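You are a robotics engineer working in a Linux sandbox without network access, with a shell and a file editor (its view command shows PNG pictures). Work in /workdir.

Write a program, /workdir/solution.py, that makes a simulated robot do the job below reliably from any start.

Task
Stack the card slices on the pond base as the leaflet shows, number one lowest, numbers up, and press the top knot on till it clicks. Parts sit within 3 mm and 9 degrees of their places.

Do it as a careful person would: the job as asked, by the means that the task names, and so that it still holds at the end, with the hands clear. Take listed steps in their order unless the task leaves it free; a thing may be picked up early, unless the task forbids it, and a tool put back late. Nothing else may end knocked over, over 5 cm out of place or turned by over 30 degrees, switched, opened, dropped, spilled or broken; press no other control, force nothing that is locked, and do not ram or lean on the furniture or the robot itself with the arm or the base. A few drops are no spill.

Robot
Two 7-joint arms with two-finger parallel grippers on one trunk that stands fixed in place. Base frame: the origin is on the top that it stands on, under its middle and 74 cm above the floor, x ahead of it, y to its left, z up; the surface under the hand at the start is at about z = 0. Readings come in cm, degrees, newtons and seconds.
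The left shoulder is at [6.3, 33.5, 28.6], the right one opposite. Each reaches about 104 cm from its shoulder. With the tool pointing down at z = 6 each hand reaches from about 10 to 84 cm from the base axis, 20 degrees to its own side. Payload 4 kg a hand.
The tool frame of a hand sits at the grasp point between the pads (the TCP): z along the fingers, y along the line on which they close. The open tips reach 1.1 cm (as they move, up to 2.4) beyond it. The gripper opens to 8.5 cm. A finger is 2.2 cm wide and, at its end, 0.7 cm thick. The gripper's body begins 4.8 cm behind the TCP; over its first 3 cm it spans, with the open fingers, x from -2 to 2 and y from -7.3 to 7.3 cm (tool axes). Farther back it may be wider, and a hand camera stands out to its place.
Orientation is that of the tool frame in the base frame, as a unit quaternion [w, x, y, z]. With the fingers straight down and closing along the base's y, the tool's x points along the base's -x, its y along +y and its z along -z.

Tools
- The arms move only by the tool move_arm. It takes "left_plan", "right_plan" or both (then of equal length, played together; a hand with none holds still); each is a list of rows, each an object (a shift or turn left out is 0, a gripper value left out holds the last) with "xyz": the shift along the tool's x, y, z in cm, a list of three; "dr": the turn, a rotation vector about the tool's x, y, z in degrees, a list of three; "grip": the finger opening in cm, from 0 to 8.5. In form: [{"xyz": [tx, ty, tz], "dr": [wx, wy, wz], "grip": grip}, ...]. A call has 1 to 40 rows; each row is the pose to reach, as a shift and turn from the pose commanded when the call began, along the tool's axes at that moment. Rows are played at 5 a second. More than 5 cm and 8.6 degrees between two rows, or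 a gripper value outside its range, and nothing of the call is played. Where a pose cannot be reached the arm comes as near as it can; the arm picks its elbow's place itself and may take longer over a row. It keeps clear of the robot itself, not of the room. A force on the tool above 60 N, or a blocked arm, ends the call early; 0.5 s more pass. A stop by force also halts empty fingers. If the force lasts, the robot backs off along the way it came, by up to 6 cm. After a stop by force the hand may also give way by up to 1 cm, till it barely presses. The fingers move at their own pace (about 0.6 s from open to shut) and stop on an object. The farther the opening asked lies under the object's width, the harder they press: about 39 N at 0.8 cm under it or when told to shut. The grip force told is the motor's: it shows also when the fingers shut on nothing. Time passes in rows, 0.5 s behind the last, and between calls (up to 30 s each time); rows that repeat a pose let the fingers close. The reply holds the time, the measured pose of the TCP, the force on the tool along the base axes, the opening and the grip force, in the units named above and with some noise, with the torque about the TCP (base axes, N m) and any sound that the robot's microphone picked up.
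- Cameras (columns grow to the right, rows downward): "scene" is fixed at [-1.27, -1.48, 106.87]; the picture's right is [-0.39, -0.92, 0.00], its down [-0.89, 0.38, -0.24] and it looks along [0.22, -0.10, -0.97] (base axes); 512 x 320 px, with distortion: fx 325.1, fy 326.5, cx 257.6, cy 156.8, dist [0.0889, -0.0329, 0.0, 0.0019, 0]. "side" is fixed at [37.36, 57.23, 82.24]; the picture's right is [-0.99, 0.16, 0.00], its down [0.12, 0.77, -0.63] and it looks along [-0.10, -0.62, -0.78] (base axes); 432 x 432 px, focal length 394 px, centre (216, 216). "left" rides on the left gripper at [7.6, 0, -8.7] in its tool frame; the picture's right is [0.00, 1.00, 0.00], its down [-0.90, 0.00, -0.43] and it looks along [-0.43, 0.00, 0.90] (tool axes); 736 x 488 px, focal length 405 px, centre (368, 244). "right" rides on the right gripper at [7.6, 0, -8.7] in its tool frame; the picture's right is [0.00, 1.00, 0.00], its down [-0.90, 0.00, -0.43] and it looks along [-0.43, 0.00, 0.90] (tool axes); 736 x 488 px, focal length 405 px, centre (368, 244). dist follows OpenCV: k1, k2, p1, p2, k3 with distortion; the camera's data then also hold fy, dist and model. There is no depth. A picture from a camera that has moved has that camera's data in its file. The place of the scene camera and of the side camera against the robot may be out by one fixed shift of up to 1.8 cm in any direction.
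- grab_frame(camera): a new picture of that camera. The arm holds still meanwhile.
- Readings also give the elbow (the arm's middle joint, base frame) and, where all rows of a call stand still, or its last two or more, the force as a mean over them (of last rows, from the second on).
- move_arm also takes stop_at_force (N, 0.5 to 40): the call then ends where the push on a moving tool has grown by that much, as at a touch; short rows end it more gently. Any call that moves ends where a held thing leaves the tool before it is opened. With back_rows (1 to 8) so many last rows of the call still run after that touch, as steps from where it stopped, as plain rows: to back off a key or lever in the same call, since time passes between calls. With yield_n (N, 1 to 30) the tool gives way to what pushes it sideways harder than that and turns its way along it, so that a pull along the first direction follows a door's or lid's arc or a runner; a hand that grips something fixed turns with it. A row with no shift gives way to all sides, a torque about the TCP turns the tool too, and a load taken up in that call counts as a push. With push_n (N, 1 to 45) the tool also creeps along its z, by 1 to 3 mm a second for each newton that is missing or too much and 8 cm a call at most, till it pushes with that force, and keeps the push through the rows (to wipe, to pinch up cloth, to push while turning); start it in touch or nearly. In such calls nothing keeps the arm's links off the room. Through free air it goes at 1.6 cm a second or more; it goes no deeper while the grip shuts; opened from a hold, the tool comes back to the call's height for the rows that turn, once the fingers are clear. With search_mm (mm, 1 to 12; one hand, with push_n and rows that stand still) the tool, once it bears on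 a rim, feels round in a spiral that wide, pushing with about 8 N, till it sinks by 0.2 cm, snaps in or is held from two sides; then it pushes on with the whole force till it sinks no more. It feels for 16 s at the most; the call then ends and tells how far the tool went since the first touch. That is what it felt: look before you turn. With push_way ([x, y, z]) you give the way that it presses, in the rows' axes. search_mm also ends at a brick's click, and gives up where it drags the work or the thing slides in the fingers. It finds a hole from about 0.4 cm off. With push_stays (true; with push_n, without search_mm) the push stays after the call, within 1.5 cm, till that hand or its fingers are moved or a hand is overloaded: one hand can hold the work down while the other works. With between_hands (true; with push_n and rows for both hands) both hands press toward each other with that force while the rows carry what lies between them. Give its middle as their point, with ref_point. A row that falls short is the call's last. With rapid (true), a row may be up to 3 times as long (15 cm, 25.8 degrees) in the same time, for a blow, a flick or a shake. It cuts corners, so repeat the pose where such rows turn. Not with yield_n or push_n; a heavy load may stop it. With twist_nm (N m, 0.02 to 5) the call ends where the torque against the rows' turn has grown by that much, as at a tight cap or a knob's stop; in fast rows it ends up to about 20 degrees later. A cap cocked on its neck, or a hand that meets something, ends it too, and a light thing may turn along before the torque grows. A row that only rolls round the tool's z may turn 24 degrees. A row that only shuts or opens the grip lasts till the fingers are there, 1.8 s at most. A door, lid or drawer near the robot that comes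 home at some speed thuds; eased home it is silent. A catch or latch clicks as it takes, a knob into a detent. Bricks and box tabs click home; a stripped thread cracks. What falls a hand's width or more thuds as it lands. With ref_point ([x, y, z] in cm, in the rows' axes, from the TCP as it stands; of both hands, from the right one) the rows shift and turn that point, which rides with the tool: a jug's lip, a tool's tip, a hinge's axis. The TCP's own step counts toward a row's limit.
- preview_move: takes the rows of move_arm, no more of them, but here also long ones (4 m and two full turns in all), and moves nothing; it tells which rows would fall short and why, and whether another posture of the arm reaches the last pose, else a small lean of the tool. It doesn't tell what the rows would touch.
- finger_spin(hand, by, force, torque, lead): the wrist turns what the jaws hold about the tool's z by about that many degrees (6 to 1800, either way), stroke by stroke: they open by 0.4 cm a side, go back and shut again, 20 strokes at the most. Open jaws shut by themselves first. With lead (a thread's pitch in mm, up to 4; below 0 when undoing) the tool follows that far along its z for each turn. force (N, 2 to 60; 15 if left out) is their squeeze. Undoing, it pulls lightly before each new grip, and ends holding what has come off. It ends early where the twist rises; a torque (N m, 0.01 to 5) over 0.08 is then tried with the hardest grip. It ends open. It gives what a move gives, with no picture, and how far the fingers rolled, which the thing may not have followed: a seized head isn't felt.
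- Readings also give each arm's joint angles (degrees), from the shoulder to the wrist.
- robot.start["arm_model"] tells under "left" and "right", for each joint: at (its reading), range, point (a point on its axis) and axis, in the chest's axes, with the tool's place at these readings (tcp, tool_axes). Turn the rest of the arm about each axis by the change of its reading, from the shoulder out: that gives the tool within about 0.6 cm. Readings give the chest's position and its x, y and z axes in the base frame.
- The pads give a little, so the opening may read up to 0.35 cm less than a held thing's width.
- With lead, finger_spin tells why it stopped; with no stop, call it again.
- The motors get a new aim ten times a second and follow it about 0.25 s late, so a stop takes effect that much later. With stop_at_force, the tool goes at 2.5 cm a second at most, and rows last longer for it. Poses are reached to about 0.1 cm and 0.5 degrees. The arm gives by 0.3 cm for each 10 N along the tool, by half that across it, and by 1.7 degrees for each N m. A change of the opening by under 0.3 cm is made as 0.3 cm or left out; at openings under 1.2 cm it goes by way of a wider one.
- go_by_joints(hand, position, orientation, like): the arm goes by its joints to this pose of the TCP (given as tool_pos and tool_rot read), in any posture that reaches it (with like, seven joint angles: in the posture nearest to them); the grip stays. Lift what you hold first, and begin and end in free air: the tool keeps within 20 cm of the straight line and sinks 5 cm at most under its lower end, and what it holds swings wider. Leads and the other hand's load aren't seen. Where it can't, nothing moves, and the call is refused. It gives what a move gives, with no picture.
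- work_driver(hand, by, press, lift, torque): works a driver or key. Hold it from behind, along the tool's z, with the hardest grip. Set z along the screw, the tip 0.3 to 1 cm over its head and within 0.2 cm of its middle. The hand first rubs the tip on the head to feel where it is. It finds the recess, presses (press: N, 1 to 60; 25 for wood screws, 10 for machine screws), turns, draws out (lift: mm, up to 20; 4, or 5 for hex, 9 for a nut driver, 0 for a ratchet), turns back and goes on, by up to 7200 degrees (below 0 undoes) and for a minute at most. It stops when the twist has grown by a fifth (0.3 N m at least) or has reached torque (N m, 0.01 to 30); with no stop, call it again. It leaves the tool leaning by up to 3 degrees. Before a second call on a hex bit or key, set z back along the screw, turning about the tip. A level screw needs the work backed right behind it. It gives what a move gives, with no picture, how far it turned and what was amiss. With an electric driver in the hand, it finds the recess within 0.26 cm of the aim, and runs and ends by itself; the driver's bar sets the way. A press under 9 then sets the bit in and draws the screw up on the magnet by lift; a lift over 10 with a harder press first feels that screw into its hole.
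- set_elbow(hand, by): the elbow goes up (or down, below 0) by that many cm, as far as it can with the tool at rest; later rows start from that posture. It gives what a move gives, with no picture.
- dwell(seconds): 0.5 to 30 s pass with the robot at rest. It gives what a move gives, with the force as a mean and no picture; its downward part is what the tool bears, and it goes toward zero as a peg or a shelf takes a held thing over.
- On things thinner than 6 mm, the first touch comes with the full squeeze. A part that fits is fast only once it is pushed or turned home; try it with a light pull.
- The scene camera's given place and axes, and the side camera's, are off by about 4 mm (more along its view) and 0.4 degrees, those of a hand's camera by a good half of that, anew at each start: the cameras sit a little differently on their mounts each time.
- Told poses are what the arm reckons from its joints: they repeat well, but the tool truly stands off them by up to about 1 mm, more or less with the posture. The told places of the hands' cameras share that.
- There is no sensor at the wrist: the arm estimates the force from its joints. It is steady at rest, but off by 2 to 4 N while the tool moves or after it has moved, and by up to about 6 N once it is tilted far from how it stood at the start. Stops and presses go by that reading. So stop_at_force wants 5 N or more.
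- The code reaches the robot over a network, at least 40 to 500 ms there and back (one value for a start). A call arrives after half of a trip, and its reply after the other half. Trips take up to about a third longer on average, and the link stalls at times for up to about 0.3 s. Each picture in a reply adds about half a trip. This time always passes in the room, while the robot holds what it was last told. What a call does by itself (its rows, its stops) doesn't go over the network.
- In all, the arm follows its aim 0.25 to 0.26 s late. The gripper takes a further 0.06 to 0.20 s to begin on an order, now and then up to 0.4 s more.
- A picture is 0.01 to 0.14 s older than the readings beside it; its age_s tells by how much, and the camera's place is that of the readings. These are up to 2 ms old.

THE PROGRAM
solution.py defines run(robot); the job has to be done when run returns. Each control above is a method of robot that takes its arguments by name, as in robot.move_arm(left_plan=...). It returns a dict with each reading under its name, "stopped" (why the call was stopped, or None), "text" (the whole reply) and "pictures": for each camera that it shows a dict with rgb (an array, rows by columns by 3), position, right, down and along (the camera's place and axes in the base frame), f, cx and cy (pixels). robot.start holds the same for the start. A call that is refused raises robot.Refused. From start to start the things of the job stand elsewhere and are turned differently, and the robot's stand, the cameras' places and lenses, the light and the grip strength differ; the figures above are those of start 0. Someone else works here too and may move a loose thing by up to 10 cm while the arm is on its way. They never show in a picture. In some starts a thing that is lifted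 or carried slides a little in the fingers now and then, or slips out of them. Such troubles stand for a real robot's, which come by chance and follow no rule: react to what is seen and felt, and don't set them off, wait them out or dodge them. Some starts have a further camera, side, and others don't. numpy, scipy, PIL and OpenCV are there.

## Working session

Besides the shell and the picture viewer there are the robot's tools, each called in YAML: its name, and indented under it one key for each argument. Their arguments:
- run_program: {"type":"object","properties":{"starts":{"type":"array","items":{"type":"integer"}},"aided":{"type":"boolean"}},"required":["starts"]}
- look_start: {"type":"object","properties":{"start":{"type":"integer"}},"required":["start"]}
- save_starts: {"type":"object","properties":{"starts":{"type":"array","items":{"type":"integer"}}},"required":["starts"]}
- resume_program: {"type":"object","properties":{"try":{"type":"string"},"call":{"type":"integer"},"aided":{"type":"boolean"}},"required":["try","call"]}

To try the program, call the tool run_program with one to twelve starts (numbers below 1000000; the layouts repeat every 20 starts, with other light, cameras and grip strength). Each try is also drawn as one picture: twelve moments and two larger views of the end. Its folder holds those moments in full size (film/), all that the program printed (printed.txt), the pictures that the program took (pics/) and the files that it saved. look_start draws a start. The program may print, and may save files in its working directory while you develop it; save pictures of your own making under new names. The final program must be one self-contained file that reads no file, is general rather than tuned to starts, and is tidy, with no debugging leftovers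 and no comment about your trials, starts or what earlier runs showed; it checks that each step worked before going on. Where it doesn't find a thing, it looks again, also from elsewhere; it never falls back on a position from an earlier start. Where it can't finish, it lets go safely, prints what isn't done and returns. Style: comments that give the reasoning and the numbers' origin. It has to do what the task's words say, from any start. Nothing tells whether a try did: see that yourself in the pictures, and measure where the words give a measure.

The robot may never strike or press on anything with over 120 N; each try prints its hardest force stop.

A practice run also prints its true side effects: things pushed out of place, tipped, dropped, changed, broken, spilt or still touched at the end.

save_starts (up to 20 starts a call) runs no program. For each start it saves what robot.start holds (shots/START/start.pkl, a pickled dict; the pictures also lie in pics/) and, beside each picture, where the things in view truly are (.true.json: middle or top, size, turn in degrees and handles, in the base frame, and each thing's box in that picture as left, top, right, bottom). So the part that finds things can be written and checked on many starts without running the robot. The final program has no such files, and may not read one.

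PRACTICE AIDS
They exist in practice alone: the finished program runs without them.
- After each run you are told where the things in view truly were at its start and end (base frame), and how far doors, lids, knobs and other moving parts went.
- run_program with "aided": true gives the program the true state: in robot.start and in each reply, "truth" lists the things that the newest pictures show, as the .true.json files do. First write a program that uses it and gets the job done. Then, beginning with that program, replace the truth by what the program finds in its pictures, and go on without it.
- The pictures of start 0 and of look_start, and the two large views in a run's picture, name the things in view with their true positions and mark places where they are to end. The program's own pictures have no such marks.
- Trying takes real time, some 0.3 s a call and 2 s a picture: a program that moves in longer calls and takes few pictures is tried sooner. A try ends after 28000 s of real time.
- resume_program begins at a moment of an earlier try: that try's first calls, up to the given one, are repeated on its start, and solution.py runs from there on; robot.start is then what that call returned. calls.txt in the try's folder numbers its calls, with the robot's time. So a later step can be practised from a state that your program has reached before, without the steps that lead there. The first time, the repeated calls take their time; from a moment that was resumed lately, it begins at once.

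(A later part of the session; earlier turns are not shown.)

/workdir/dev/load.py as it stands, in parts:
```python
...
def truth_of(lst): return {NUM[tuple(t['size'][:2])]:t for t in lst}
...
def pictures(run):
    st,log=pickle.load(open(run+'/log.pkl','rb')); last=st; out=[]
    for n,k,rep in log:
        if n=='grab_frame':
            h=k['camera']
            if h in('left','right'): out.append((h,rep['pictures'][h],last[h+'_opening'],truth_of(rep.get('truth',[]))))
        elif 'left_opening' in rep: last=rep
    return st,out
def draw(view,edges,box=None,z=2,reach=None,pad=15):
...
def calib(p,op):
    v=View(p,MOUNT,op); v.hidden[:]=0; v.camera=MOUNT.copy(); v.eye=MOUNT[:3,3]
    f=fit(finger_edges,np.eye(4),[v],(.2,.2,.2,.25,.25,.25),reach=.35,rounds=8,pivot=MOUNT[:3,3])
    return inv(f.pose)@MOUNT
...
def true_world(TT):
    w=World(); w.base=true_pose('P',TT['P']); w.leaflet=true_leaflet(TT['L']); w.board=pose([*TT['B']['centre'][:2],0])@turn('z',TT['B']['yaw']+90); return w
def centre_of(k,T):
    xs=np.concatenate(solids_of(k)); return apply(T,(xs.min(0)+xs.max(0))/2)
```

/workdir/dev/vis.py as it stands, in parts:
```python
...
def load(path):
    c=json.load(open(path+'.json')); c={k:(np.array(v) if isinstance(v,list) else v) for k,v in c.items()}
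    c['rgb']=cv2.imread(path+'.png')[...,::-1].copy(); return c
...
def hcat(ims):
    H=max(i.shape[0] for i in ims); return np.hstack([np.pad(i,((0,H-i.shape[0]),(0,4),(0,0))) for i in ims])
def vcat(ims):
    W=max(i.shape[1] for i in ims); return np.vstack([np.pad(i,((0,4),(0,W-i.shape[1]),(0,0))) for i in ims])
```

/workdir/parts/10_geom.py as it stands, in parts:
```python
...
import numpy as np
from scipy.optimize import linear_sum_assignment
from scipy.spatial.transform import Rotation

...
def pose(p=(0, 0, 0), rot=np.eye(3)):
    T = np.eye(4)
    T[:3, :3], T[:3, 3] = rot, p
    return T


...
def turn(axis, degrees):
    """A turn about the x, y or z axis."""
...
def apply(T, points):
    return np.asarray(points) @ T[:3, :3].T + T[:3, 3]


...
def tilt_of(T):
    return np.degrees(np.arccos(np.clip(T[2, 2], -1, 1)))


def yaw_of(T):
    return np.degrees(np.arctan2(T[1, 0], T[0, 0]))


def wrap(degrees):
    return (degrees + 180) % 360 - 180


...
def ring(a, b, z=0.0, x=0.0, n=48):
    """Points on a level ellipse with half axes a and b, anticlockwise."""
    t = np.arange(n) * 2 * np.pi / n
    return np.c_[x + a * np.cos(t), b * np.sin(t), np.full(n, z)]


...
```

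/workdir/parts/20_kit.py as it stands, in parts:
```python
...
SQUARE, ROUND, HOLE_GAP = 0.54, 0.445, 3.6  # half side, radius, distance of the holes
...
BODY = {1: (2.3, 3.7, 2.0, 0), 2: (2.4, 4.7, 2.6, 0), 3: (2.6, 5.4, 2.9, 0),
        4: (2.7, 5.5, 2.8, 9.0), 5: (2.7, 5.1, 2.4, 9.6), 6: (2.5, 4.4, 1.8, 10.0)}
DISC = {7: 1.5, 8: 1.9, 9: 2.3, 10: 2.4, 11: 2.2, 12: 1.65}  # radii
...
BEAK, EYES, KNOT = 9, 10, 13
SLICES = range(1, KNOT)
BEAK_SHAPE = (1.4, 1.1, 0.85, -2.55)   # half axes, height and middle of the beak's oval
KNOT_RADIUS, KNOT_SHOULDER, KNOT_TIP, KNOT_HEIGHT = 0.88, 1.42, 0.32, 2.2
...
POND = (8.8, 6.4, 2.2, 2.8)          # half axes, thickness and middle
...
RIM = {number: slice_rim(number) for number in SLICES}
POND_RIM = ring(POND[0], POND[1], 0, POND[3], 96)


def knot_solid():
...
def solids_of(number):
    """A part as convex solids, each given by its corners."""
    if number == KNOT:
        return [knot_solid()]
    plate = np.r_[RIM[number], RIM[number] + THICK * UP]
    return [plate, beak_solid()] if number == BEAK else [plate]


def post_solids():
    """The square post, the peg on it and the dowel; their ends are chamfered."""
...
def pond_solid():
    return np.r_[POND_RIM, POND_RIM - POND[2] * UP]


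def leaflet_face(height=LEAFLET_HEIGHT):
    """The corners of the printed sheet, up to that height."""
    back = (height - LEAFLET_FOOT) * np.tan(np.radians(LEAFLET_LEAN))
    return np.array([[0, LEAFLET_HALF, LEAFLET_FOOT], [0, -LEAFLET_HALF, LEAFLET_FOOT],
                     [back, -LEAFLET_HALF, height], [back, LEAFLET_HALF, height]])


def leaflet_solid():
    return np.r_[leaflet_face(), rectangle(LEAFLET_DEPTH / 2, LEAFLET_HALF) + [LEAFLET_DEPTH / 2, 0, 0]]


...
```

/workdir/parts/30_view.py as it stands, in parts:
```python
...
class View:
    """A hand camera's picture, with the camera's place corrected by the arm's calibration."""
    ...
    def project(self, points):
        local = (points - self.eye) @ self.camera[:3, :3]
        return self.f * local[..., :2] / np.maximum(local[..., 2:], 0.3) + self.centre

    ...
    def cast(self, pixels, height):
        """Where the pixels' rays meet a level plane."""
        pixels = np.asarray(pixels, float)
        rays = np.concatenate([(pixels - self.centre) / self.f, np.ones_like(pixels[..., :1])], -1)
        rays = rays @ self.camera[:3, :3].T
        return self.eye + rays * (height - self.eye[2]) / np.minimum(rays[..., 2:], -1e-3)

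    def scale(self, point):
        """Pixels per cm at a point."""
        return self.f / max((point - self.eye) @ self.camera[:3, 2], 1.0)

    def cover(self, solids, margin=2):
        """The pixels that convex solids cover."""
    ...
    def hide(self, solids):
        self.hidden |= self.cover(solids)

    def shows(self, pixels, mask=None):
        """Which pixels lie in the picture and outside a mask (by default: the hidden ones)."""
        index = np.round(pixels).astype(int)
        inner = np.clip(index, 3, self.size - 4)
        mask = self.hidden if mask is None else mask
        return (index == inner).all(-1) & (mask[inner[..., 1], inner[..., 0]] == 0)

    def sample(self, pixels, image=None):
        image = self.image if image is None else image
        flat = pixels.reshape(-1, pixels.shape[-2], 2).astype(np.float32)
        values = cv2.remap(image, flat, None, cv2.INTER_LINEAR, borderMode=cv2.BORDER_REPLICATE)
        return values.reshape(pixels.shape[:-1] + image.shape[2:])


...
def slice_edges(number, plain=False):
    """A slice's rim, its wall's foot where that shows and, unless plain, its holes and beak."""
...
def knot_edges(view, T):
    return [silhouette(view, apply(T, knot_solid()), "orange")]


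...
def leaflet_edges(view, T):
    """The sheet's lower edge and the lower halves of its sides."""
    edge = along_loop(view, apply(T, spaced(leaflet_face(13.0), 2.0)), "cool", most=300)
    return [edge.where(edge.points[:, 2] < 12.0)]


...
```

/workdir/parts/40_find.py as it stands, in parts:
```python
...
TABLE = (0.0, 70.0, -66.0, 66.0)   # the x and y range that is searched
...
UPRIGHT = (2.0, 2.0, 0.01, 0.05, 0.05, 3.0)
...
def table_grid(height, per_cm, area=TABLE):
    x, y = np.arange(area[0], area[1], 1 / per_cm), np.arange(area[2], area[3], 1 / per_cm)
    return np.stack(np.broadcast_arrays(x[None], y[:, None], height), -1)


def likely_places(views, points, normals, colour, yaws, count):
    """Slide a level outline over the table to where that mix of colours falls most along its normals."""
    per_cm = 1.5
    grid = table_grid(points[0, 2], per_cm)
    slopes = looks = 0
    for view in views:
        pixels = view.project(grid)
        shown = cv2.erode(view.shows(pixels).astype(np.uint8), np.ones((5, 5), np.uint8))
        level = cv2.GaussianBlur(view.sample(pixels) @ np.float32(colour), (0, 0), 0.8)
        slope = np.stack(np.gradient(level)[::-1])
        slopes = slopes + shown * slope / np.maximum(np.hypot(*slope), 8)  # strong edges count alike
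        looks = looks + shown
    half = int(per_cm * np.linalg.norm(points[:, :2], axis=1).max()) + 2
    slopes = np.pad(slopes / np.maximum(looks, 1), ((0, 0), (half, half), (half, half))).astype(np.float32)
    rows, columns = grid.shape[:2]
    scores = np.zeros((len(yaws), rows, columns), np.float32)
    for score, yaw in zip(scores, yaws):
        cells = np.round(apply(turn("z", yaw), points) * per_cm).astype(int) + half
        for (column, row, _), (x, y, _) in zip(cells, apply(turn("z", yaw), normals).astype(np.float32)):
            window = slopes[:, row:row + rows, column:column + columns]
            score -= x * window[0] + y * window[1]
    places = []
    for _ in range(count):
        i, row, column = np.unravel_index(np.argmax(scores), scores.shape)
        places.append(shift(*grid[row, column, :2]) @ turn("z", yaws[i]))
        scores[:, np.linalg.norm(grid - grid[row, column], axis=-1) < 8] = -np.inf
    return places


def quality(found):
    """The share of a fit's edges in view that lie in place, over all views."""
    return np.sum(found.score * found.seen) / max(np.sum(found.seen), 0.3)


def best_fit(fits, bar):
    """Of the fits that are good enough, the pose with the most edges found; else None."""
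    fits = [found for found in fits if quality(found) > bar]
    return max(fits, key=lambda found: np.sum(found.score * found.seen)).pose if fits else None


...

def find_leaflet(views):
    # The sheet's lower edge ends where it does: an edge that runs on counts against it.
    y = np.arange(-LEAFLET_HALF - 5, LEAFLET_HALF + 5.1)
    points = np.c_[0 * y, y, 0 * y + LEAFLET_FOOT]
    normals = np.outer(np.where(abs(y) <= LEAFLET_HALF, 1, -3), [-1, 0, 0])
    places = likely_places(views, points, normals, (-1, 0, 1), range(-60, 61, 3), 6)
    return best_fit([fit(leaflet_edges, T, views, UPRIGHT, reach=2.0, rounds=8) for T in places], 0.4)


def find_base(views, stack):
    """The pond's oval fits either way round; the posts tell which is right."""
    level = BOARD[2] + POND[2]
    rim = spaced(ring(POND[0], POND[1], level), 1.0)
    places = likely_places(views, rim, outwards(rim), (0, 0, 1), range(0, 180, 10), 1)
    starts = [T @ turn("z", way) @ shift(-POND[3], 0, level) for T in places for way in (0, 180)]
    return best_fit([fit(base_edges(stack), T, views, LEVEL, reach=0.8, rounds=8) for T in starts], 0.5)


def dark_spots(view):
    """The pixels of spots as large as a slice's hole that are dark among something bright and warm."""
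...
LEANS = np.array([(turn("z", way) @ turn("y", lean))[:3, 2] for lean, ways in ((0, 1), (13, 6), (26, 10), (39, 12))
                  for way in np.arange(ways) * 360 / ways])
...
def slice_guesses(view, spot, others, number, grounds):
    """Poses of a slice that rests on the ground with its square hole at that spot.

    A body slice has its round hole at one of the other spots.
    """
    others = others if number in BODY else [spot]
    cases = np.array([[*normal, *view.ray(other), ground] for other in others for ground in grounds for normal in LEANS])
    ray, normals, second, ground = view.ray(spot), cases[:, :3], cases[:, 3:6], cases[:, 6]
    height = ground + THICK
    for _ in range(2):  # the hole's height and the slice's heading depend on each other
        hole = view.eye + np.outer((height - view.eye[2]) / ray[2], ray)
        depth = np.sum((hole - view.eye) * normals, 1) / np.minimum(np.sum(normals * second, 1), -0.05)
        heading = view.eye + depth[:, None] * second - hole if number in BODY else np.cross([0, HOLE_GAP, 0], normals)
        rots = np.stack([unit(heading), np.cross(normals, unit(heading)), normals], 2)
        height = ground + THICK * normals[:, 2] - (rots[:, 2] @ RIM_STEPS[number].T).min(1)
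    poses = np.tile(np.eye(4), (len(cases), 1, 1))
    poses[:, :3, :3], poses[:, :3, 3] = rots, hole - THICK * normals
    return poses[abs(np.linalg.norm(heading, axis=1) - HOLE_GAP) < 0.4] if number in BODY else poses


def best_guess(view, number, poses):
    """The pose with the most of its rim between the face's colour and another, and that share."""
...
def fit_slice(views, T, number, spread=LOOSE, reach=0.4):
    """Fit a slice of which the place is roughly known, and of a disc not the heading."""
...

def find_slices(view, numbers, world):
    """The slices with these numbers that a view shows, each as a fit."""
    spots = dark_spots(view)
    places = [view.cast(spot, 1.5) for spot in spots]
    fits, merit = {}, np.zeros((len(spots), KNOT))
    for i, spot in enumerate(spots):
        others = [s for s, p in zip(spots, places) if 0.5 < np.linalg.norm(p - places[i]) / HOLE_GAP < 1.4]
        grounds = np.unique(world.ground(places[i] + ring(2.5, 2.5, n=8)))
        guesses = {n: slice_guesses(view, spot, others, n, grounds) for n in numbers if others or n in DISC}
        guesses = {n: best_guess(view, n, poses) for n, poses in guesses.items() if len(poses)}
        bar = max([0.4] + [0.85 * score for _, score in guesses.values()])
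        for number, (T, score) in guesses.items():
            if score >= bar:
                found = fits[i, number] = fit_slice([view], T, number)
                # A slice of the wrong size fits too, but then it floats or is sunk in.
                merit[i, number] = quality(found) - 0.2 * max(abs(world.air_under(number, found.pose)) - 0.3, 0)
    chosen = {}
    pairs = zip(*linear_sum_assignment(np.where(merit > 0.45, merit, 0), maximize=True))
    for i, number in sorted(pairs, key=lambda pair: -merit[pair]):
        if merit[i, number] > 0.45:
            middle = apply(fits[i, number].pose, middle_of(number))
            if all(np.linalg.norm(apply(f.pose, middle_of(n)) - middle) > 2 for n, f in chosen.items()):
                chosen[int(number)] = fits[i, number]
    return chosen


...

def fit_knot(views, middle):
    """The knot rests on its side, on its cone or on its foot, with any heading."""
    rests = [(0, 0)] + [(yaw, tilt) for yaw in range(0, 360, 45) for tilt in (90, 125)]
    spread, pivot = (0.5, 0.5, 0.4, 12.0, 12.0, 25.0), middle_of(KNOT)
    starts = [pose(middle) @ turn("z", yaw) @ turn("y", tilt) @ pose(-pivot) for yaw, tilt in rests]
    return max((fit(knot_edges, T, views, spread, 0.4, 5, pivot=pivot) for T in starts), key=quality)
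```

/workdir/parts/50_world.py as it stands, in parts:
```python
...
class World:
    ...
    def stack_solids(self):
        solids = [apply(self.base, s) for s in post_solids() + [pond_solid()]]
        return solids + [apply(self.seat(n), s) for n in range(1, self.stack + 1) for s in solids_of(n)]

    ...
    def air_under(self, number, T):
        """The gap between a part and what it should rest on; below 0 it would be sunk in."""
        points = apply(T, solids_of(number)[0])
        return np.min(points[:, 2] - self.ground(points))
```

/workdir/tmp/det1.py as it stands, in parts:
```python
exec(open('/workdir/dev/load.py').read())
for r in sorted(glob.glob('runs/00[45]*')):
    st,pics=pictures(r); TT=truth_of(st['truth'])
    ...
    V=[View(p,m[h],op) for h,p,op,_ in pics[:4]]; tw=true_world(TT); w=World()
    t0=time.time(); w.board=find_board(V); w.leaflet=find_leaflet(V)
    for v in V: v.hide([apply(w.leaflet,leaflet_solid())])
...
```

```bash
cd /workdir; python3 - <<'EOF'
s=open('parts/40_find.py').read()
s=s.replace('def find_leaflet(views):','def find_leaflet(views, board):')
s=s.replace('''range(-60, 61, 3), 6)
''','''range(-60, 61, 3), 12)
    places = [T for T in places if (abs((inv(board) @ T)[:2, 3]) - BOARD[:2]).max() > 1.5][:4]  # not the board's edge
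''')
open('parts/40_find.py','w').write(s)
EOF
sed -i 's/find_leaflet(V)/find_leaflet(V,w.board)/' tmp/det1.py
python3 -m cProfile -o tmp/prof tmp/det1.py 2>&1| sed 's/np.float64//g; s/array//g' | tail -48; python3 -c "
import pstats; pstats.Stats('tmp/prof').sort_stats('cumtime').print_stats(14)" | tail -16 | cut -c1-130
```

```text
Traceback (most recent call last):
  File "tmp/det1.py", line 7, in <module>
    for v in V: v.hide([apply(w.leaflet,leaflet_solid())])
                        ~~~~~^^^^^^^^^^^^^^^^^^^^^^^^^^^
  File "/workdir/parts/10_geom.py", line 46, in apply
    return np.as(points) @ T[:3, :3].T + T[:3, 3]
                                ~^^^^^^^^
TypeError: 'NoneType' object is not subscriptable
runs/004_start23 [(([-0.009,  0.071, -0.   ]), (-0.1)), (([ 0.019,  0.223, -0.001]), (-0.4)), (([0.037, 0.109, 0.049]), (0.0))] 1.2
   17 2.2 0.4 6:0.87/2.3/3/19 8:1.00/0.4/0/6 9:0.99/0.2/0/1 11:0.89/0.6/0/0 MISS [1]
   7 1.0 0.5 7:0.94/0.7/-2/-8 10:0.82/0.4/0/1 12:0.77/1.1/0/-23 MISS []
   24 2.8 0.2 1:0.98/0.1/0/1 4:0.96/0.3/0/0 6:0.99/0.1/0/0 8:0.52/41.8/80/14 9:0.92/0.2/0/0 12:0.65/61.8/172/-15 MISS []
   15 1.6 0.4 2:0.99/0.5/1/3 3:1.00/0.2/0/1 5:1.00/0.2/0/1 7:0.95/0.7/5/2 10:0.93/0.3/0/1 12:1.00/0.3/4/0 13:0.99/1.1/0/-1 MISS []
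runs/004_start29 [(([0.016, 0.083, 0.006]), (0.3)), (([0.054, 0.222, 0.   ]), (0.3)), (([-0.032, -0.055,  0.277]), (0.2))] 1.3
   21 2.8 0.2 1:1.00/0.1/0/1 6:1.00/0.3/0/1 8:1.00/0.2/0/2 9:0.98/0.5/0/0 11:1.00/0.3/0/0 MISS []
   2 0.4 0.1  MISS []
   40 5.1 0.4 1:0.98/0.2/0/0 4:0.94/0.1/0/1 5:1.00/0.2/0/1 6:0.99/0.2/0/1 8:0.99/0.3/0/0 9:0.97/0.8/-1/0 10:0.47/12.1/-92/4 11:0.99/0.2/-1/0 13:1.00/0.2/0/0 MISS [2, 3]
   20 2.4 0.2 2:1.00/0.3/0/0 3:1.00/0.2/0/0 5:1.00/0.3/0/0 7:0.94/0.4/-1/0 10:0.99/0.3/1/0 12:0.63/0.3/-13/-26 MISS []
runs/005_start25 [(([-0.029, -0.128, -0.006]), (0.1)), (([-0.064, -0.066, -0.   ]), (0.1)), (([-0.061, -0.087,  0.085]), (-0.1))] 1.1
   21 3.0 0.2 1:0.97/0.4/-1/3 6:1.00/0.2/0/1 8:0.95/0.2/0/0 9:0.99/0.3/0/0 11:1.00/0.2/0/14 MISS []
   4 0.9 0.2 12:0.87/0.1/0/0 MISS []
   31 4.5 0.4 1:0.99/0.2/0/1 2:1.00/0.3/0/3 3:0.97/0.4/-1/3 4:1.00/0.2/0/1 5:1.00/0.1/0/2 6:1.00/0.2/0/1 9:0.97/0.2/0/0 11:0.99/0.1/-4/0 12:0.70/76.4/-148/8 13:0.95/0.2/0/6 MISS [8]
   19 1.5 0.3 2:1.00/0.1/0/0 3:1.00/0.1/0/0 5:1.00/0.2/0/0 7:0.97/0.4/1/0 10:0.84/0.1/1/1 12:0.86/0.1/-3/2 13:0.99/0.1/0/-1 MISS []
runs/005_start26 [(([ 0.055,  0.108, -0.004]), (0.1)), (([ 20.898, -44.387,  -0.   ]), (0.0)), (([0.013, 0.108, 0.047]), (0.4))] 1.0
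   20 2.1 0.1 6:0.88/2.2/-2/19 7:0.76/49.3/110/33 8:0.98/0.3/0/2 9:0.99/0.3/0/3 11:0.97/0.1/1/0 MISS [1]
   5 0.7 0.2 7:0.99/0.5/1/12 10:0.91/0.8/4/0 MISS []
   53 5.7 1.3 1:0.99/0.2/0/1 4:1.00/0.1/0/0 6:0.99/0.1/0/0 7:0.79/43.8/48/44 8:0.98/0.3/0/0 9:0.59/41.0/-83/31 10:0.97/62.1/19/-13 11:0.94/0.3/2/0 12:0.68/28.6/89/23 MISS []
   35 4.0 0.9 2:1.00/0.2/0/1 3:1.00/0.1/0/0 5:1.00/0.2/0/0 7:0.97/0.4/0/0 8:0.80/57.0/-160/28 9:0.61/51.8/-76/23 10:0.83/0.1/0/0 12:0.97/0.3/0/1 13:1.00/0.2/0/-1 MISS []
    516/1    0.010    0.000   54.546   54.546 {built-in method builtins.exec}
        1    0.020    0.020   54.546   54.546 tmp/det1.py:1(<module>)
       16    0.093    0.006   40.657    2.541 /workdir/parts/40_find.py:180(find_slices)
     1004    2.226    0.002   26.214    0.026 /workdir/parts/30_view.py:160(fit)
      442    0.021    0.000   21.852    0.049 /workdir/parts/40_find.py:171(fit_slice)
     3714    1.581    0.000   12.136    0.003 /workdir/parts/40_find.py:110(slice_guesses)
   193722    1.479    0.000    8.221    0.000 /workdir/parts/30_view.py:27(ray)
       32    0.259    0.008    6.550    0.205 /workdir/parts/40_find.py:83(dark_spots)
    16162    2.555    0.000    6.481    0.000 /workdir/parts/30_view.py:136(find_edge)
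     4674    0.129    0.000    6.393    0.001 /workdir/parts/30_view.py:210(edges_of)
    16797    2.100    0.000    6.043    0.000 /workdir/parts/30_view.py:77(along_loop)
    75359    4.784    0.000    4.784    0.000 /workdir/parts/30_view.py:23(project)
```

```bash
cd /workdir; cat > tmp/leaf2.py <<'EOF'
exec(open('/workdir/dev/load.py').read())
ims=[]
for r in ('runs/005_start26','runs/005_start27'):
    st,pics=pictures(r); TT=truth_of(st['truth']); tw=true_world(TT)
    m={h:calib(st['pictures'][h],st[h+'_opening']) for h in('left','right')}
    V=[View(p,m[h],op) for h,p,op,_ in pics[:4]]
    f=fit(leaflet_edges,tw.leaflet,V,UPRIGHT,reach=2,rounds=8); print(tw.leaflet[:3,3],f.pose[:3,3],f.score,f.seen)
    ims.append(hcat([draw(v,leaflet_edges(v,f.pose),z=1,box=(0,0,736,488)) for v in V[2:]]))
cv2.imwrite('tmp/m.png',vcat(ims))
EOF
python3 tmp/leaf2.py
```

```text
[47.25  9.    0.  ] [47.26   9.071  0.   ] [0.361 1.    0.902 0.622] [0.164 0.    0.455 0.317]
[52.25 14.    0.  ] [52.173 13.987  0.   ] [0.91  1.    0.985 0.945] [0.224 0.    0.402 0.244]
```

View /workdir/tmp/m.png

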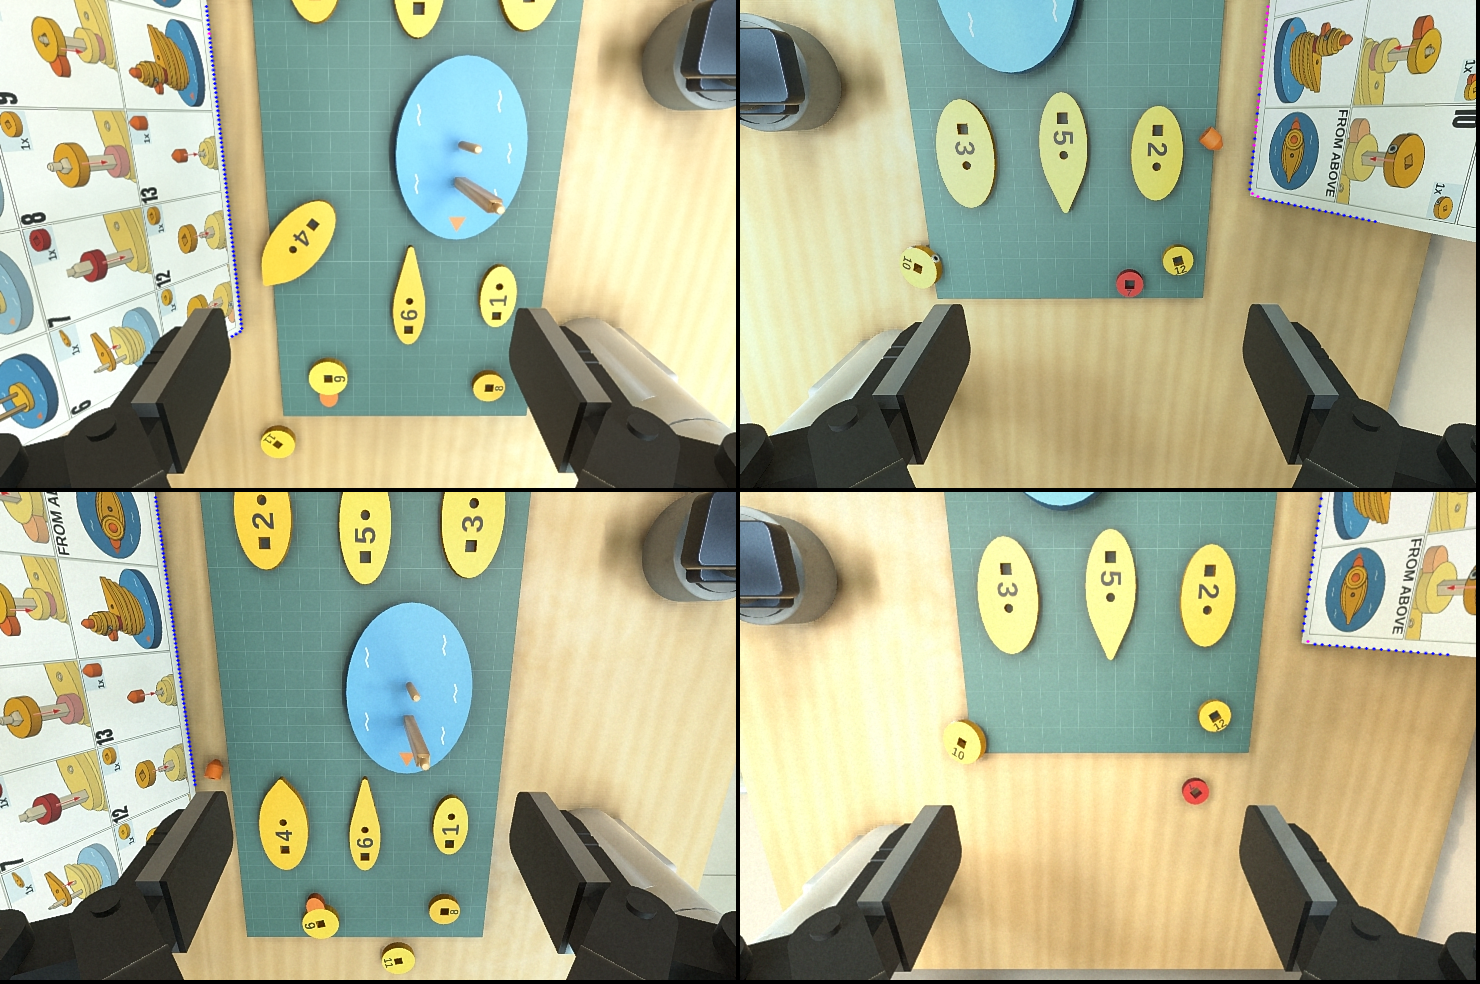

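```bash
cd /workdir; python3 - <<'EOF'
s=open('parts/40_find.py').read()
old=s[s.index('def likely_places('):s.index('    places = []\n    for _ in range(count)')]
new='''def colour_slopes(views, grid, colour):
    """How a mix of colours rises along x and y of a level grid. All strong edges count alike."""
    slopes = looks = 0
    for view in views:
        pixels = view.project(grid)
        shown = cv2.erode(view.shows(pixels).astype(np.uint8), np.ones((3, 3), np.uint8))
        slope = np.stack(np.gradient(cv2.GaussianBlur(view.sample(pixels) @ np.float32(colour), (0, 0), 0.8))[::-1])
        slopes = slopes + shown * slope / np.maximum(np.hypot(*slope), 8)
        looks = looks + shown
    return (slopes / np.maximum(looks, 1)).astype(np.float32)


def likely_places(views, points, normals, colour, yaws, count):
    """Slide an outline over the table to where that mix of colours falls most along its normals."""
    per_cm = 1.5
    half = int(per_cm * np.linalg.norm(points[:, :2], axis=1).max()) + 2
    slopes = {z: np.pad(colour_slopes(views, table_grid(z, per_cm), colour), ((0, 0), (half, half), (half, half)))
              for z in np.unique(points[:, 2])}
    grid = table_grid(0, per_cm)
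    rows, columns = grid.shape[:2]
    scores = np.zeros((len(yaws), rows, columns), np.float32)
    for score, yaw in zip(scores, yaws):
        cells = np.round(apply(turn("z", yaw), points) * per_cm).astype(int) + half
        for (column, row, _), z, normal in zip(cells, points[:, 2], apply(turn("z", yaw), normals).tolist()):
            window = slopes[z][:, row:row + rows, column:column + columns]
            score -= normal[0] * window[0] + normal[1] * window[1]
'''
s=s.replace(old,new)
old=s[s.index('def find_leaflet('):s.index('def find_base(')]
new='''def find_leaflet(views, board):
    # Any long edge looks like the sheet's lower one, so its short sides count as much.
    y = np.arange(-LEAFLET_HALF, LEAFLET_HALF + 0.1, 2)
    points = np.concatenate([np.c_[0 * y, y, 0 * y + LEAFLET_FOOT]] + [leaflet_face(z)[2:] for z in (2, 4, 6, 8)])
    normals = np.array([[-1, 0, 0]] * len(y) + [[0, -2.5, 0], [0, 2.5, 0]] * 4)
    places = likely_places(views, points, normals, (-1, 0, 1), range(-60, 61, 3), 12)
    places = [T for T in places if (abs((inv(board) @ T)[:2, 3]) - BOARD[:2]).max() > 1.5][:3]  # not the board's edge
    return best_fit([fit(leaflet_edges, T, views, UPRIGHT, reach=1.5, rounds=8) for T in places], 0.4)


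'''
s=s.replace(old,new)
old=s[s.index('    others = others if number in BODY else [spot]'):s.index('    height = ground + THICK\n')]
new='''    ray, rays = view.ray(spot), np.array([view.ray(other) for other in (others if number in BODY else [spot])])
    cases = np.indices((len(LEANS), len(rays), len(grounds))).reshape(3, -1)
    normals, second, ground = LEANS[cases[0]], rays[cases[1]], grounds[cases[2]]
'''
s=s.replace(old,new).replace("np.tile(np.eye(4), (len(cases), 1, 1))","np.tile(np.eye(4), (len(rots), 1, 1))")
open('parts/40_find.py','w').write(s)
EOF
python3 tmp/det1.py 2>&1| sed 's/np.float64//g; s/array//g' | tail -48
```

```text
runs/004_start23 [(([-0.009,  0.071, -0.   ]), (-0.1)), (([ 0.019,  0.223, -0.001]), (-0.4)), (([0.037, 0.109, 0.049]), (0.0))] 1.4
   17 2.0 0.2 6:0.87/2.3/3/19 8:1.00/0.4/0/6 9:0.99/0.2/0/1 11:0.89/0.6/0/0 MISS [1]
   7 0.8 0.6 7:0.94/0.7/-2/-8 10:0.82/0.4/0/1 12:0.77/1.1/0/-23 MISS []
   24 2.3 0.2 1:0.98/0.1/0/1 4:0.96/0.3/0/0 6:0.99/0.1/0/0 8:0.52/41.8/80/14 9:0.92/0.2/0/0 12:0.65/61.8/172/-15 MISS []
   15 1.4 0.4 2:0.99/0.5/1/3 3:1.00/0.2/0/1 5:1.00/0.2/0/1 7:0.95/0.7/5/2 10:0.93/0.3/0/1 12:1.00/0.3/4/0 13:0.99/1.1/0/-1 MISS []
runs/004_start29 [(([0.016, 0.083, 0.006]), (0.3)), (([0.054, 0.222, 0.   ]), (0.3)), (([-0.032, -0.055,  0.277]), (0.2))] 1.2
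   21 1.9 0.2 1:1.00/0.1/0/1 6:1.00/0.3/0/1 8:1.00/0.2/0/2 9:0.98/0.5/0/0 11:1.00/0.3/0/0 MISS []
   2 0.5 0.2  MISS []
   40 3.5 0.4 1:0.98/0.2/0/0 4:0.94/0.1/0/1 5:1.00/0.2/0/1 6:0.99/0.2/0/1 8:0.99/0.3/0/0 9:0.97/0.8/-1/0 10:0.47/12.1/-92/4 11:0.99/0.2/-1/0 13:1.00/0.2/0/0 MISS [2, 3]
   20 1.2 0.2 2:1.00/0.3/0/0 3:1.00/0.2/0/0 5:1.00/0.3/0/0 7:0.94/0.4/-1/0 10:0.99/0.3/1/0 12:0.63/0.3/-13/-26 MISS []
runs/005_start25 [(([-0.029, -0.128, -0.006]), (0.1)), (([-0.086, -0.056, -0.   ]), (0.0)), (([-0.061, -0.087,  0.085]), (-0.1))] 1.0
   21 1.5 0.1 1:0.97/0.4/-1/3 6:1.00/0.2/0/1 8:0.95/0.2/0/0 9:0.99/0.3/0/0 11:1.00/0.2/0/14 MISS []
   4 0.5 0.2 12:0.87/0.1/0/0 MISS []
   31 2.6 0.4 1:0.99/0.2/0/1 2:1.00/0.3/0/3 3:0.97/0.4/-1/3 4:1.00/0.2/0/1 5:1.00/0.1/0/2 6:1.00/0.2/0/1 9:0.97/0.2/0/0 11:0.99/0.1/-4/0 12:0.70/76.4/-148/8 13:0.95/0.2/0/6 MISS [8]
   19 1.3 0.4 2:1.00/0.1/0/0 3:1.00/0.1/0/0 5:1.00/0.2/0/0 7:0.97/0.4/1/0 10:0.84/0.1/1/1 12:0.86/0.1/-3/2 13:0.99/0.1/0/-1 MISS []
runs/005_start26 [(([ 0.055,  0.108, -0.004]), (0.1)), (([0.01 , 0.071, 0.   ]), (0.2)), (([0.013, 0.108, 0.047]), (0.4))] 1.4
   12 1.7 0.2 6:0.88/2.2/-2/19 8:0.98/0.3/0/2 9:0.99/0.3/0/3 11:0.97/0.1/1/0 MISS [1]
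   5 0.6 0.2 7:0.98/0.3/2/22 10:0.91/0.8/4/0 MISS []
   21 2.1 0.4 1:0.99/0.2/0/1 4:1.00/0.1/0/0 6:0.99/0.1/0/0 8:0.98/0.3/0/0 9:0.59/41.0/-83/31 10:0.97/62.1/19/-13 11:0.94/0.3/2/0 MISS []
   19 1.1 0.5 2:1.00/0.2/0/1 3:1.00/0.1/0/0 5:1.00/0.2/0/0 7:0.97/0.4/0/0 10:0.83/0.1/0/0 12:0.97/0.3/0/1 13:1.00/0.2/0/-1 MISS []
runs/005_start27 [(([-0.077,  0.008,  0.002]), (-0.0)), (([-0.077, -0.013,  0.   ]), (0.1)), (([-0.041,  0.06 ,  0.061]), (0.0))] 1.0
   23 1.6 0.3 1:1.00/0.1/0/0 4:1.00/0.1/0/0 6:1.00/0.1/0/1 8:1.00/0.2/0/2 9:0.99/0.2/1/1 11:0.99/0.2/1/1 13:0.89/0.5/0/-37 MISS []
   6 0.4 0.1 7:0.92/0.1/-1/6 MISS []
   33 2.5 0.5 1:0.99/0.2/0/1 2:0.98/0.2/0/2 3:0.94/0.4/-1/4 4:1.00/0.2/0/0 5:0.90/1.3/1/18 6:1.00/0.1/0/0 8:0.99/0.2/0/0 9:0.88/12.7/1/2 10:0.93/65.7/131/-16 11:0.51/23.0/97/26 13:0.99/0.2/0/-4 MISS []
   20 1.2 0.2 2:1.00/0.2/0/0 3:1.00/0.2/0/0 5:1.00/0.3/0/1 7:0.91/0.2/0/2 10:0.89/0.2/0/-1 12:0.98/0.1/1/2 MISS []
runs/005_start30 [(([-0.102, -0.025, -0.004]), (-0.3)), (([-0.184, -0.087,  0.001]), (-0.5)), (([-0.174, -0.091,  0.3  ]), (-0.7))] 1.3
   7 1.0 0.3 8:0.97/0.6/0/1 9:0.78/0.5/0/-10 11:0.88/0.8/-1/1 MISS []
   5 1.2 0.2 7:0.93/0.3/0/0 10:0.95/0.8/1/2 12:0.96/0.2/1/2 MISS []
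   20 2.1 0.6 1:0.99/0.1/0/2 4:1.00/0.1/0/1 6:0.99/0.3/0/1 8:0.98/0.2/1/1 9:0.93/0.7/1/0 11:0.94/0.1/-1/1 13:0.98/1.0/0/-5 MISS []
   17 1.6 0.5 2:0.89/1.0/1/1 3:0.97/0.3/0/2 5:0.98/0.5/0/0 7:0.90/0.3/0/0 10:0.93/0.4/1/1 12:0.87/0.3/2/0 13:0.94/0.8/0/5 MISS []
runs/005_start33 [(([ 0.111, -0.027, -0.005]), (0.1)), (([0.156, 0.025, 0.001]), (0.5)), (([ 0.046, -0.004, -0.024]), (0.1))] 1.2
   20 1.5 0.3 2:0.49/34.4/170/37 4:1.00/0.1/0/0 6:1.00/0.1/0/12 7:0.53/56.3/101/-28 8:0.99/0.3/0/1 9:0.99/0.2/0/0 11:0.99/0.2/-1/0 13:1.00/0.2/0/0 MISS [1]
   9 0.7 0.3 7:0.65/0.5/-49/-32 12:0.97/0.2/0/3 MISS []
   31 2.2 0.5 1:1.00/0.1/0/0 4:1.00/0.1/0/0 6:1.00/0.1/0/0 8:0.99/0.1/0/0 9:0.65/50.1/-45/19 10:0.95/67.3/-16/14 11:0.96/0.6/1/0 13:1.00/0.2/0/3 MISS []
   15 1.2 0.2 2:1.00/0.2/0/1 3:0.99/0.1/0/1 5:1.00/0.2/0/1 7:0.83/0.8/0/0 10:0.92/0.2/0/0 12:0.88/0.3/-2/0 MISS []
runs/005_start35 [(([-0.06 , -0.141, -0.002]), (0.0)), (([-0.12 , -0.238, -0.   ]), (0.3)), (([-0.104, -0.109,  0.144]), (0.1))] 1.1
   13 1.0 0.2 7:0.53/58.0/168/9 8:1.00/0.3/0/6 9:0.96/0.1/0/0 11:1.00/0.3/0/1 MISS [1]
   6 0.8 0.2 7:0.94/0.3/0/4 10:0.74/0.2/0/2 MISS []
   17 1.4 0.4 1:0.98/0.2/0/1 4:0.95/0.5/-1/3 8:0.97/0.2/0/0 9:0.92/0.2/-1/0 11:0.98/0.2/-2/0 13:0.99/0.2/0/34 MISS []
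   22 2.4 0.2 1:0.50/41.2/7/39 2:1.00/0.2/0/1 3:1.00/0.2/0/1 5:0.99/0.3/0/0 6:0.86/0.2/0/0 7:0.89/0.4/2/1 10:0.70/0.3/1/1 12:0.97/0.4/-1/3 MISS []
```

```bash
cd /workdir; python3 - <<'EOF'
s=open('parts/40_find.py').read()
old=s[s.index('def find_slices('):s.index('def fit_knot(')]
new='''def is_orange(colours):
    """Between red and yellow in hue, and far more saturated than the wood."""
    red, green, blue = np.moveaxis(colours, -1, 0)
    hue = (green - blue) / np.maximum(red - blue, 1)
    return (red > 80) & (red - blue > 0.45 * red) & (hue > 0.15) & (hue < 0.58)


def merit_of(found, number, views, world):
    """How sure it is that a fit shows this part: about 1 for the right one, under 0.6 for none."""
    # A slice of nearly the same size fits too, but then it floats or is sunk in.
    merit = quality(found) - 0.2 * max(abs(world.air_under(number, found.pose)) - 0.3, 0)
    if number == BEAK:
        top = apply(found.pose, ring(0.4, 0.4, BEAK_SHAPE[2], -3.1, 8))
        merit += 0.4 * max(is_orange(view.sample(view.project(top))).mean() for view in views) - 0.2
    return merit - 0.4 * (1 - found.seen.max())


def find_slices(view, numbers, world):
    """The slices with these numbers that a view shows, as {number: (merit, pose)}."""
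    spots = dark_spots(view)
    places = [view.cast(spot, 1.5) for spot in spots]
    options = []
    for spot, place in zip(spots, places):
        others = [s for s, p in zip(spots, places) if 0.5 < np.linalg.norm(p - place) / HOLE_GAP < 1.4]
        grounds = np.unique(world.ground(place + ring(2.5, 2.5, n=8)))
        guesses = {n: slice_guesses(view, spot, others, n, grounds) for n in numbers if others or n in DISC}
        guesses = {n: best_guess(view, n, poses) for n, poses in guesses.items() if len(poses)}
        bar = max([0.4] + [0.8 * score for _, score in guesses.values()])
        options += [(score, n, spot, T) for n, (T, score) in guesses.items() if score >= bar]
    fits, taken = [], np.zeros_like(view.hidden)
    for _, number, spot, T in sorted(options, key=lambda option: -option[0]):
        if view.shows(spot, taken):
            found = fit_slice([view], T, number)
            fits.append((merit_of(found, number, [view], world), number, spot, found.pose))
            if number in BODY and fits[-1][0] > 0.93:  # no need to try its number and round hole too
                taken |= view.cover([apply(found.pose, solids_of(number)[0])])
    chosen, taken = {}, np.zeros_like(view.hidden)
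    for merit, number, spot, T in sorted(fits, key=lambda entry: -entry[0]):
        if merit > 0.55 and number not in chosen and view.shows(spot, taken):
            chosen[number] = (merit, T)
            taken |= view.cover([apply(T, solids_of(number)[0])])
    return chosen


def find_knot(view, world):
    """The knot as (merit, pose), or None. The beak, the pond's arrow and the leaflet are orange too."""
    known = [apply(T, s) for n, T in world.parts.items() if n != KNOT for s in solids_of(n)]
    known.append(apply(world.base, ARROW))
    orange = is_orange(cv2.GaussianBlur(view.image, (0, 0), 0.8)) & ((view.cover(known, 3) | view.hidden) == 0)
    blobs = cv2.morphologyEx(orange.astype(np.uint8), cv2.MORPH_OPEN, np.ones((3, 3), np.uint8))
    _, _, stats, centres = cv2.connectedComponentsWithStats(blobs)
    options = []
    for area, pixel in zip(stats[1:, cv2.CC_STAT_AREA], centres[1:]):
        middle = view.cast(pixel, world.ground(view.cast(pixel, KNOT_RADIUS)) + KNOT_RADIUS)
        # Its outline covers 2.4 to 3.8 square cm.
        if 1.0 < area / view.scale(middle)**2 < 7.0 and TABLE[0] < middle[0] < TABLE[1]:
            found = fit_knot([view], middle)
            options.append((merit_of(found, KNOT, [view], world), found.pose))
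    return max((option for option in options if option[0] > 0.6), key=lambda option: option[0], default=None)


'''
s=s.replace(old,new)
open('parts/40_find.py','w').write(s)
s=open('parts/20_kit.py').read()
s=s.replace("POND_RIM = ring(POND[0], POND[1], 0, POND[3], 96)\n","POND_RIM = ring(POND[0], POND[1], 0, POND[3], 96)\nARROW = np.array([[-5.0, 0, 0], [-3.0, 1.0, 0], [-3.0, -1.0, 0]])  # printed on the pond\n")
open('parts/20_kit.py','w').write(s)
s=open('parts/10_geom.py').read()
s=s.replace("from scipy.optimize import linear_sum_assignment\n","")
open('parts/10_geom.py','w').write(s)
s=open('parts/50_world.py').read()
s=s.replace('''        solids = [apply(self.base, s) for s in post_solids() + [pond_solid()]]
''','''        solids = [apply(self.base, s) for s in post_solids()]
''')
open('parts/50_world.py','w').write(s)
EOF
cat > tmp/det2.py <<'EOF'
exec(open('/workdir/dev/load.py').read())
bad=[];n=0;t0=time.time();nv=0;errs=[]
for r in sorted(glob.glob('runs/00[45]*'))[int(sys.argv[1])::2]:
    st,pics=pictures(r); TT=truth_of(st['truth'])
    m={h:calib(st['pictures'][h],st[h+'_opening']) for h in('left','right')}
    w=true_world(TT)
    for i,(h,p,op,tr) in enumerate(pics):
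        TT.update(tr); v=View(p,m[h],op); v.hide([apply(w.leaflet,leaflet_solid())]+w.stack_solids()); nv+=1
        F=find_slices(v,SLICES,w); w.parts.update({k:f[1] for k,f in F.items() if f[0]>.8})
        kn=find_knot(v,w)
        if kn: F[13]=kn
        for k in range(1,14):
            if k not in TT: continue
            c=np.array(TT[k]['centre']); d=np.linalg.norm(c-v.eye)
            full=v.shows(v.project(c+ring(max(TT[k]['size'])/2,max(TT[k]['size'])/2,.5,n=12))).all() and v.eye[2]/d>.6
            if k in F:
                n+=1; T=F[k][1]; e=(np.linalg.norm(centre_of(k,T)-c),wrap(yaw_of(T)-TT[k]['yaw']) if k<13 else 0,tilt_of(T)-TT[k]['tilt'])
                if d<28 and full: errs.append((F[k][0],*np.abs(e)))
                if e[0]>(.5 if d<28 else 1.5) or (d<28 and (abs(e[1])>6 or abs(e[2])>6)):
                    print(r[-2:],i,k,'d%d m%.2f e%.1f %d %d'%(d,F[k][0],*e),'tilt',TT[k]['tilt'],'full' if full else '')
                    bad.append(draw(v,knot_edges(v,T) if k==13 else slice_edges(k)(v,T),z=None)); cv2.putText(bad[-1],'%s %d %d'%(r[-2:],i,k),(2,12),0,.5,(0,0,0),2)
            elif full: print(r[-2:],i,k,'d%d MISS'%d,'tilt',TT[k]['tilt'])
print(n,nv,(time.time()-t0)/nv,np.percentile(errs,[2,10,50,90,98],axis=0))
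pickle.dump(bad,open('tmp/bad%s.pkl'%sys.argv[1],'wb'))
EOF
export OMP_NUM_THREADS=1 OPENBLAS_NUM_THREADS=1; (python3 tmp/det2.py 0 > tmp/o0 2>&1 & python3 tmp/det2.py 1 > tmp/o1 2>&1; wait); cat tmp/o0 tmp/o1
```

```text
23 0 6 d43 m0.70 e2.3 3 19 tilt 0 
23 9 11 d16 MISS tilt 23
23 24 12 d23 m0.90 e0.3 179 0 tilt 29 
23 25 10 d49 m0.57 e1.9 109 1 tilt 0 
23 25 11 d42 m0.64 e46.8 -168 -16 tilt 23 
25 9 7 d69 m0.55 e52.2 -85 3 tilt 0 
25 10 11 d17 m0.88 e0.1 179 0 tilt 0 
25 20 11 d35 m0.62 e39.7 -18 6 tilt 0 
27 7 10 d70 m0.71 e65.2 132 -18 tilt 19 
27 22 11 d40 m0.60 e53.1 -104 7 tilt 0 
33 17 7 d34 MISS tilt 35
33 19 11 d41 m0.60 e38.4 -75 5 tilt 0 
268 94 0.7963687435109564 [[0.893 0.058 0.    0.057]
 [0.963 0.072 0.003 0.1  ]
 [0.996 0.177 0.09  0.312]
 [1.091 0.27  0.566 0.876]
 [1.149 0.308 0.897 2.083]]
29 4 8 d22 m0.85 e0.2 -90 0 tilt 0 
29 9 11 d17 m0.91 e0.3 90 0 tilt 0 
29 16 7 d17 m0.55 e0.3 -3 -15 tilt 19 full
29 19 7 d43 MISS tilt 19
29 19 12 d41 m0.78 e8.5 19 -6 tilt 29 
29 21 11 d37 m0.58 e42.8 20 5 tilt 0 
26 0 6 d43 m0.73 e2.2 -2 19 tilt 0 
26 15 10 d20 m0.74 e0.2 -91 0 tilt 15 
26 16 7 d26 m0.70 e1.1 -2 1 tilt 0 
26 16 13 d25 m0.68 e1.9 0 2 tilt 90 
26 21 11 d46 m0.63 e51.9 -46 5 tilt 0 
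26 22 7 d49 m0.82 e1.6 1 0 tilt 0 
30 22 11 d73 m0.58 e59.6 -112 21 tilt 0 
35 22 11 d34 m0.57 e37.9 -59 6 tilt 0 
284 96 0.8418894931674004 [[0.838 0.051 0.    0.067]
 [0.924 0.069 0.001 0.115]
 [0.993 0.207 0.141 0.328]
 [0.999 0.318 0.49  1.315]
 [1.141 0.35  1.776 2.838]]
```

```bash
cd /workdir; python3 - <<'EOF'
exec(open('/workdir/dev/load.py').read())
b=pickle.load(open('tmp/bad0.pkl','rb'))+pickle.load(open('tmp/bad1.pkl','rb'))
cv2.imwrite('tmp/m.png',vcat([hcat(b[i:i+7]) for i in range(0,len(b),7)]))
EOF
```

```text
(no output)
```

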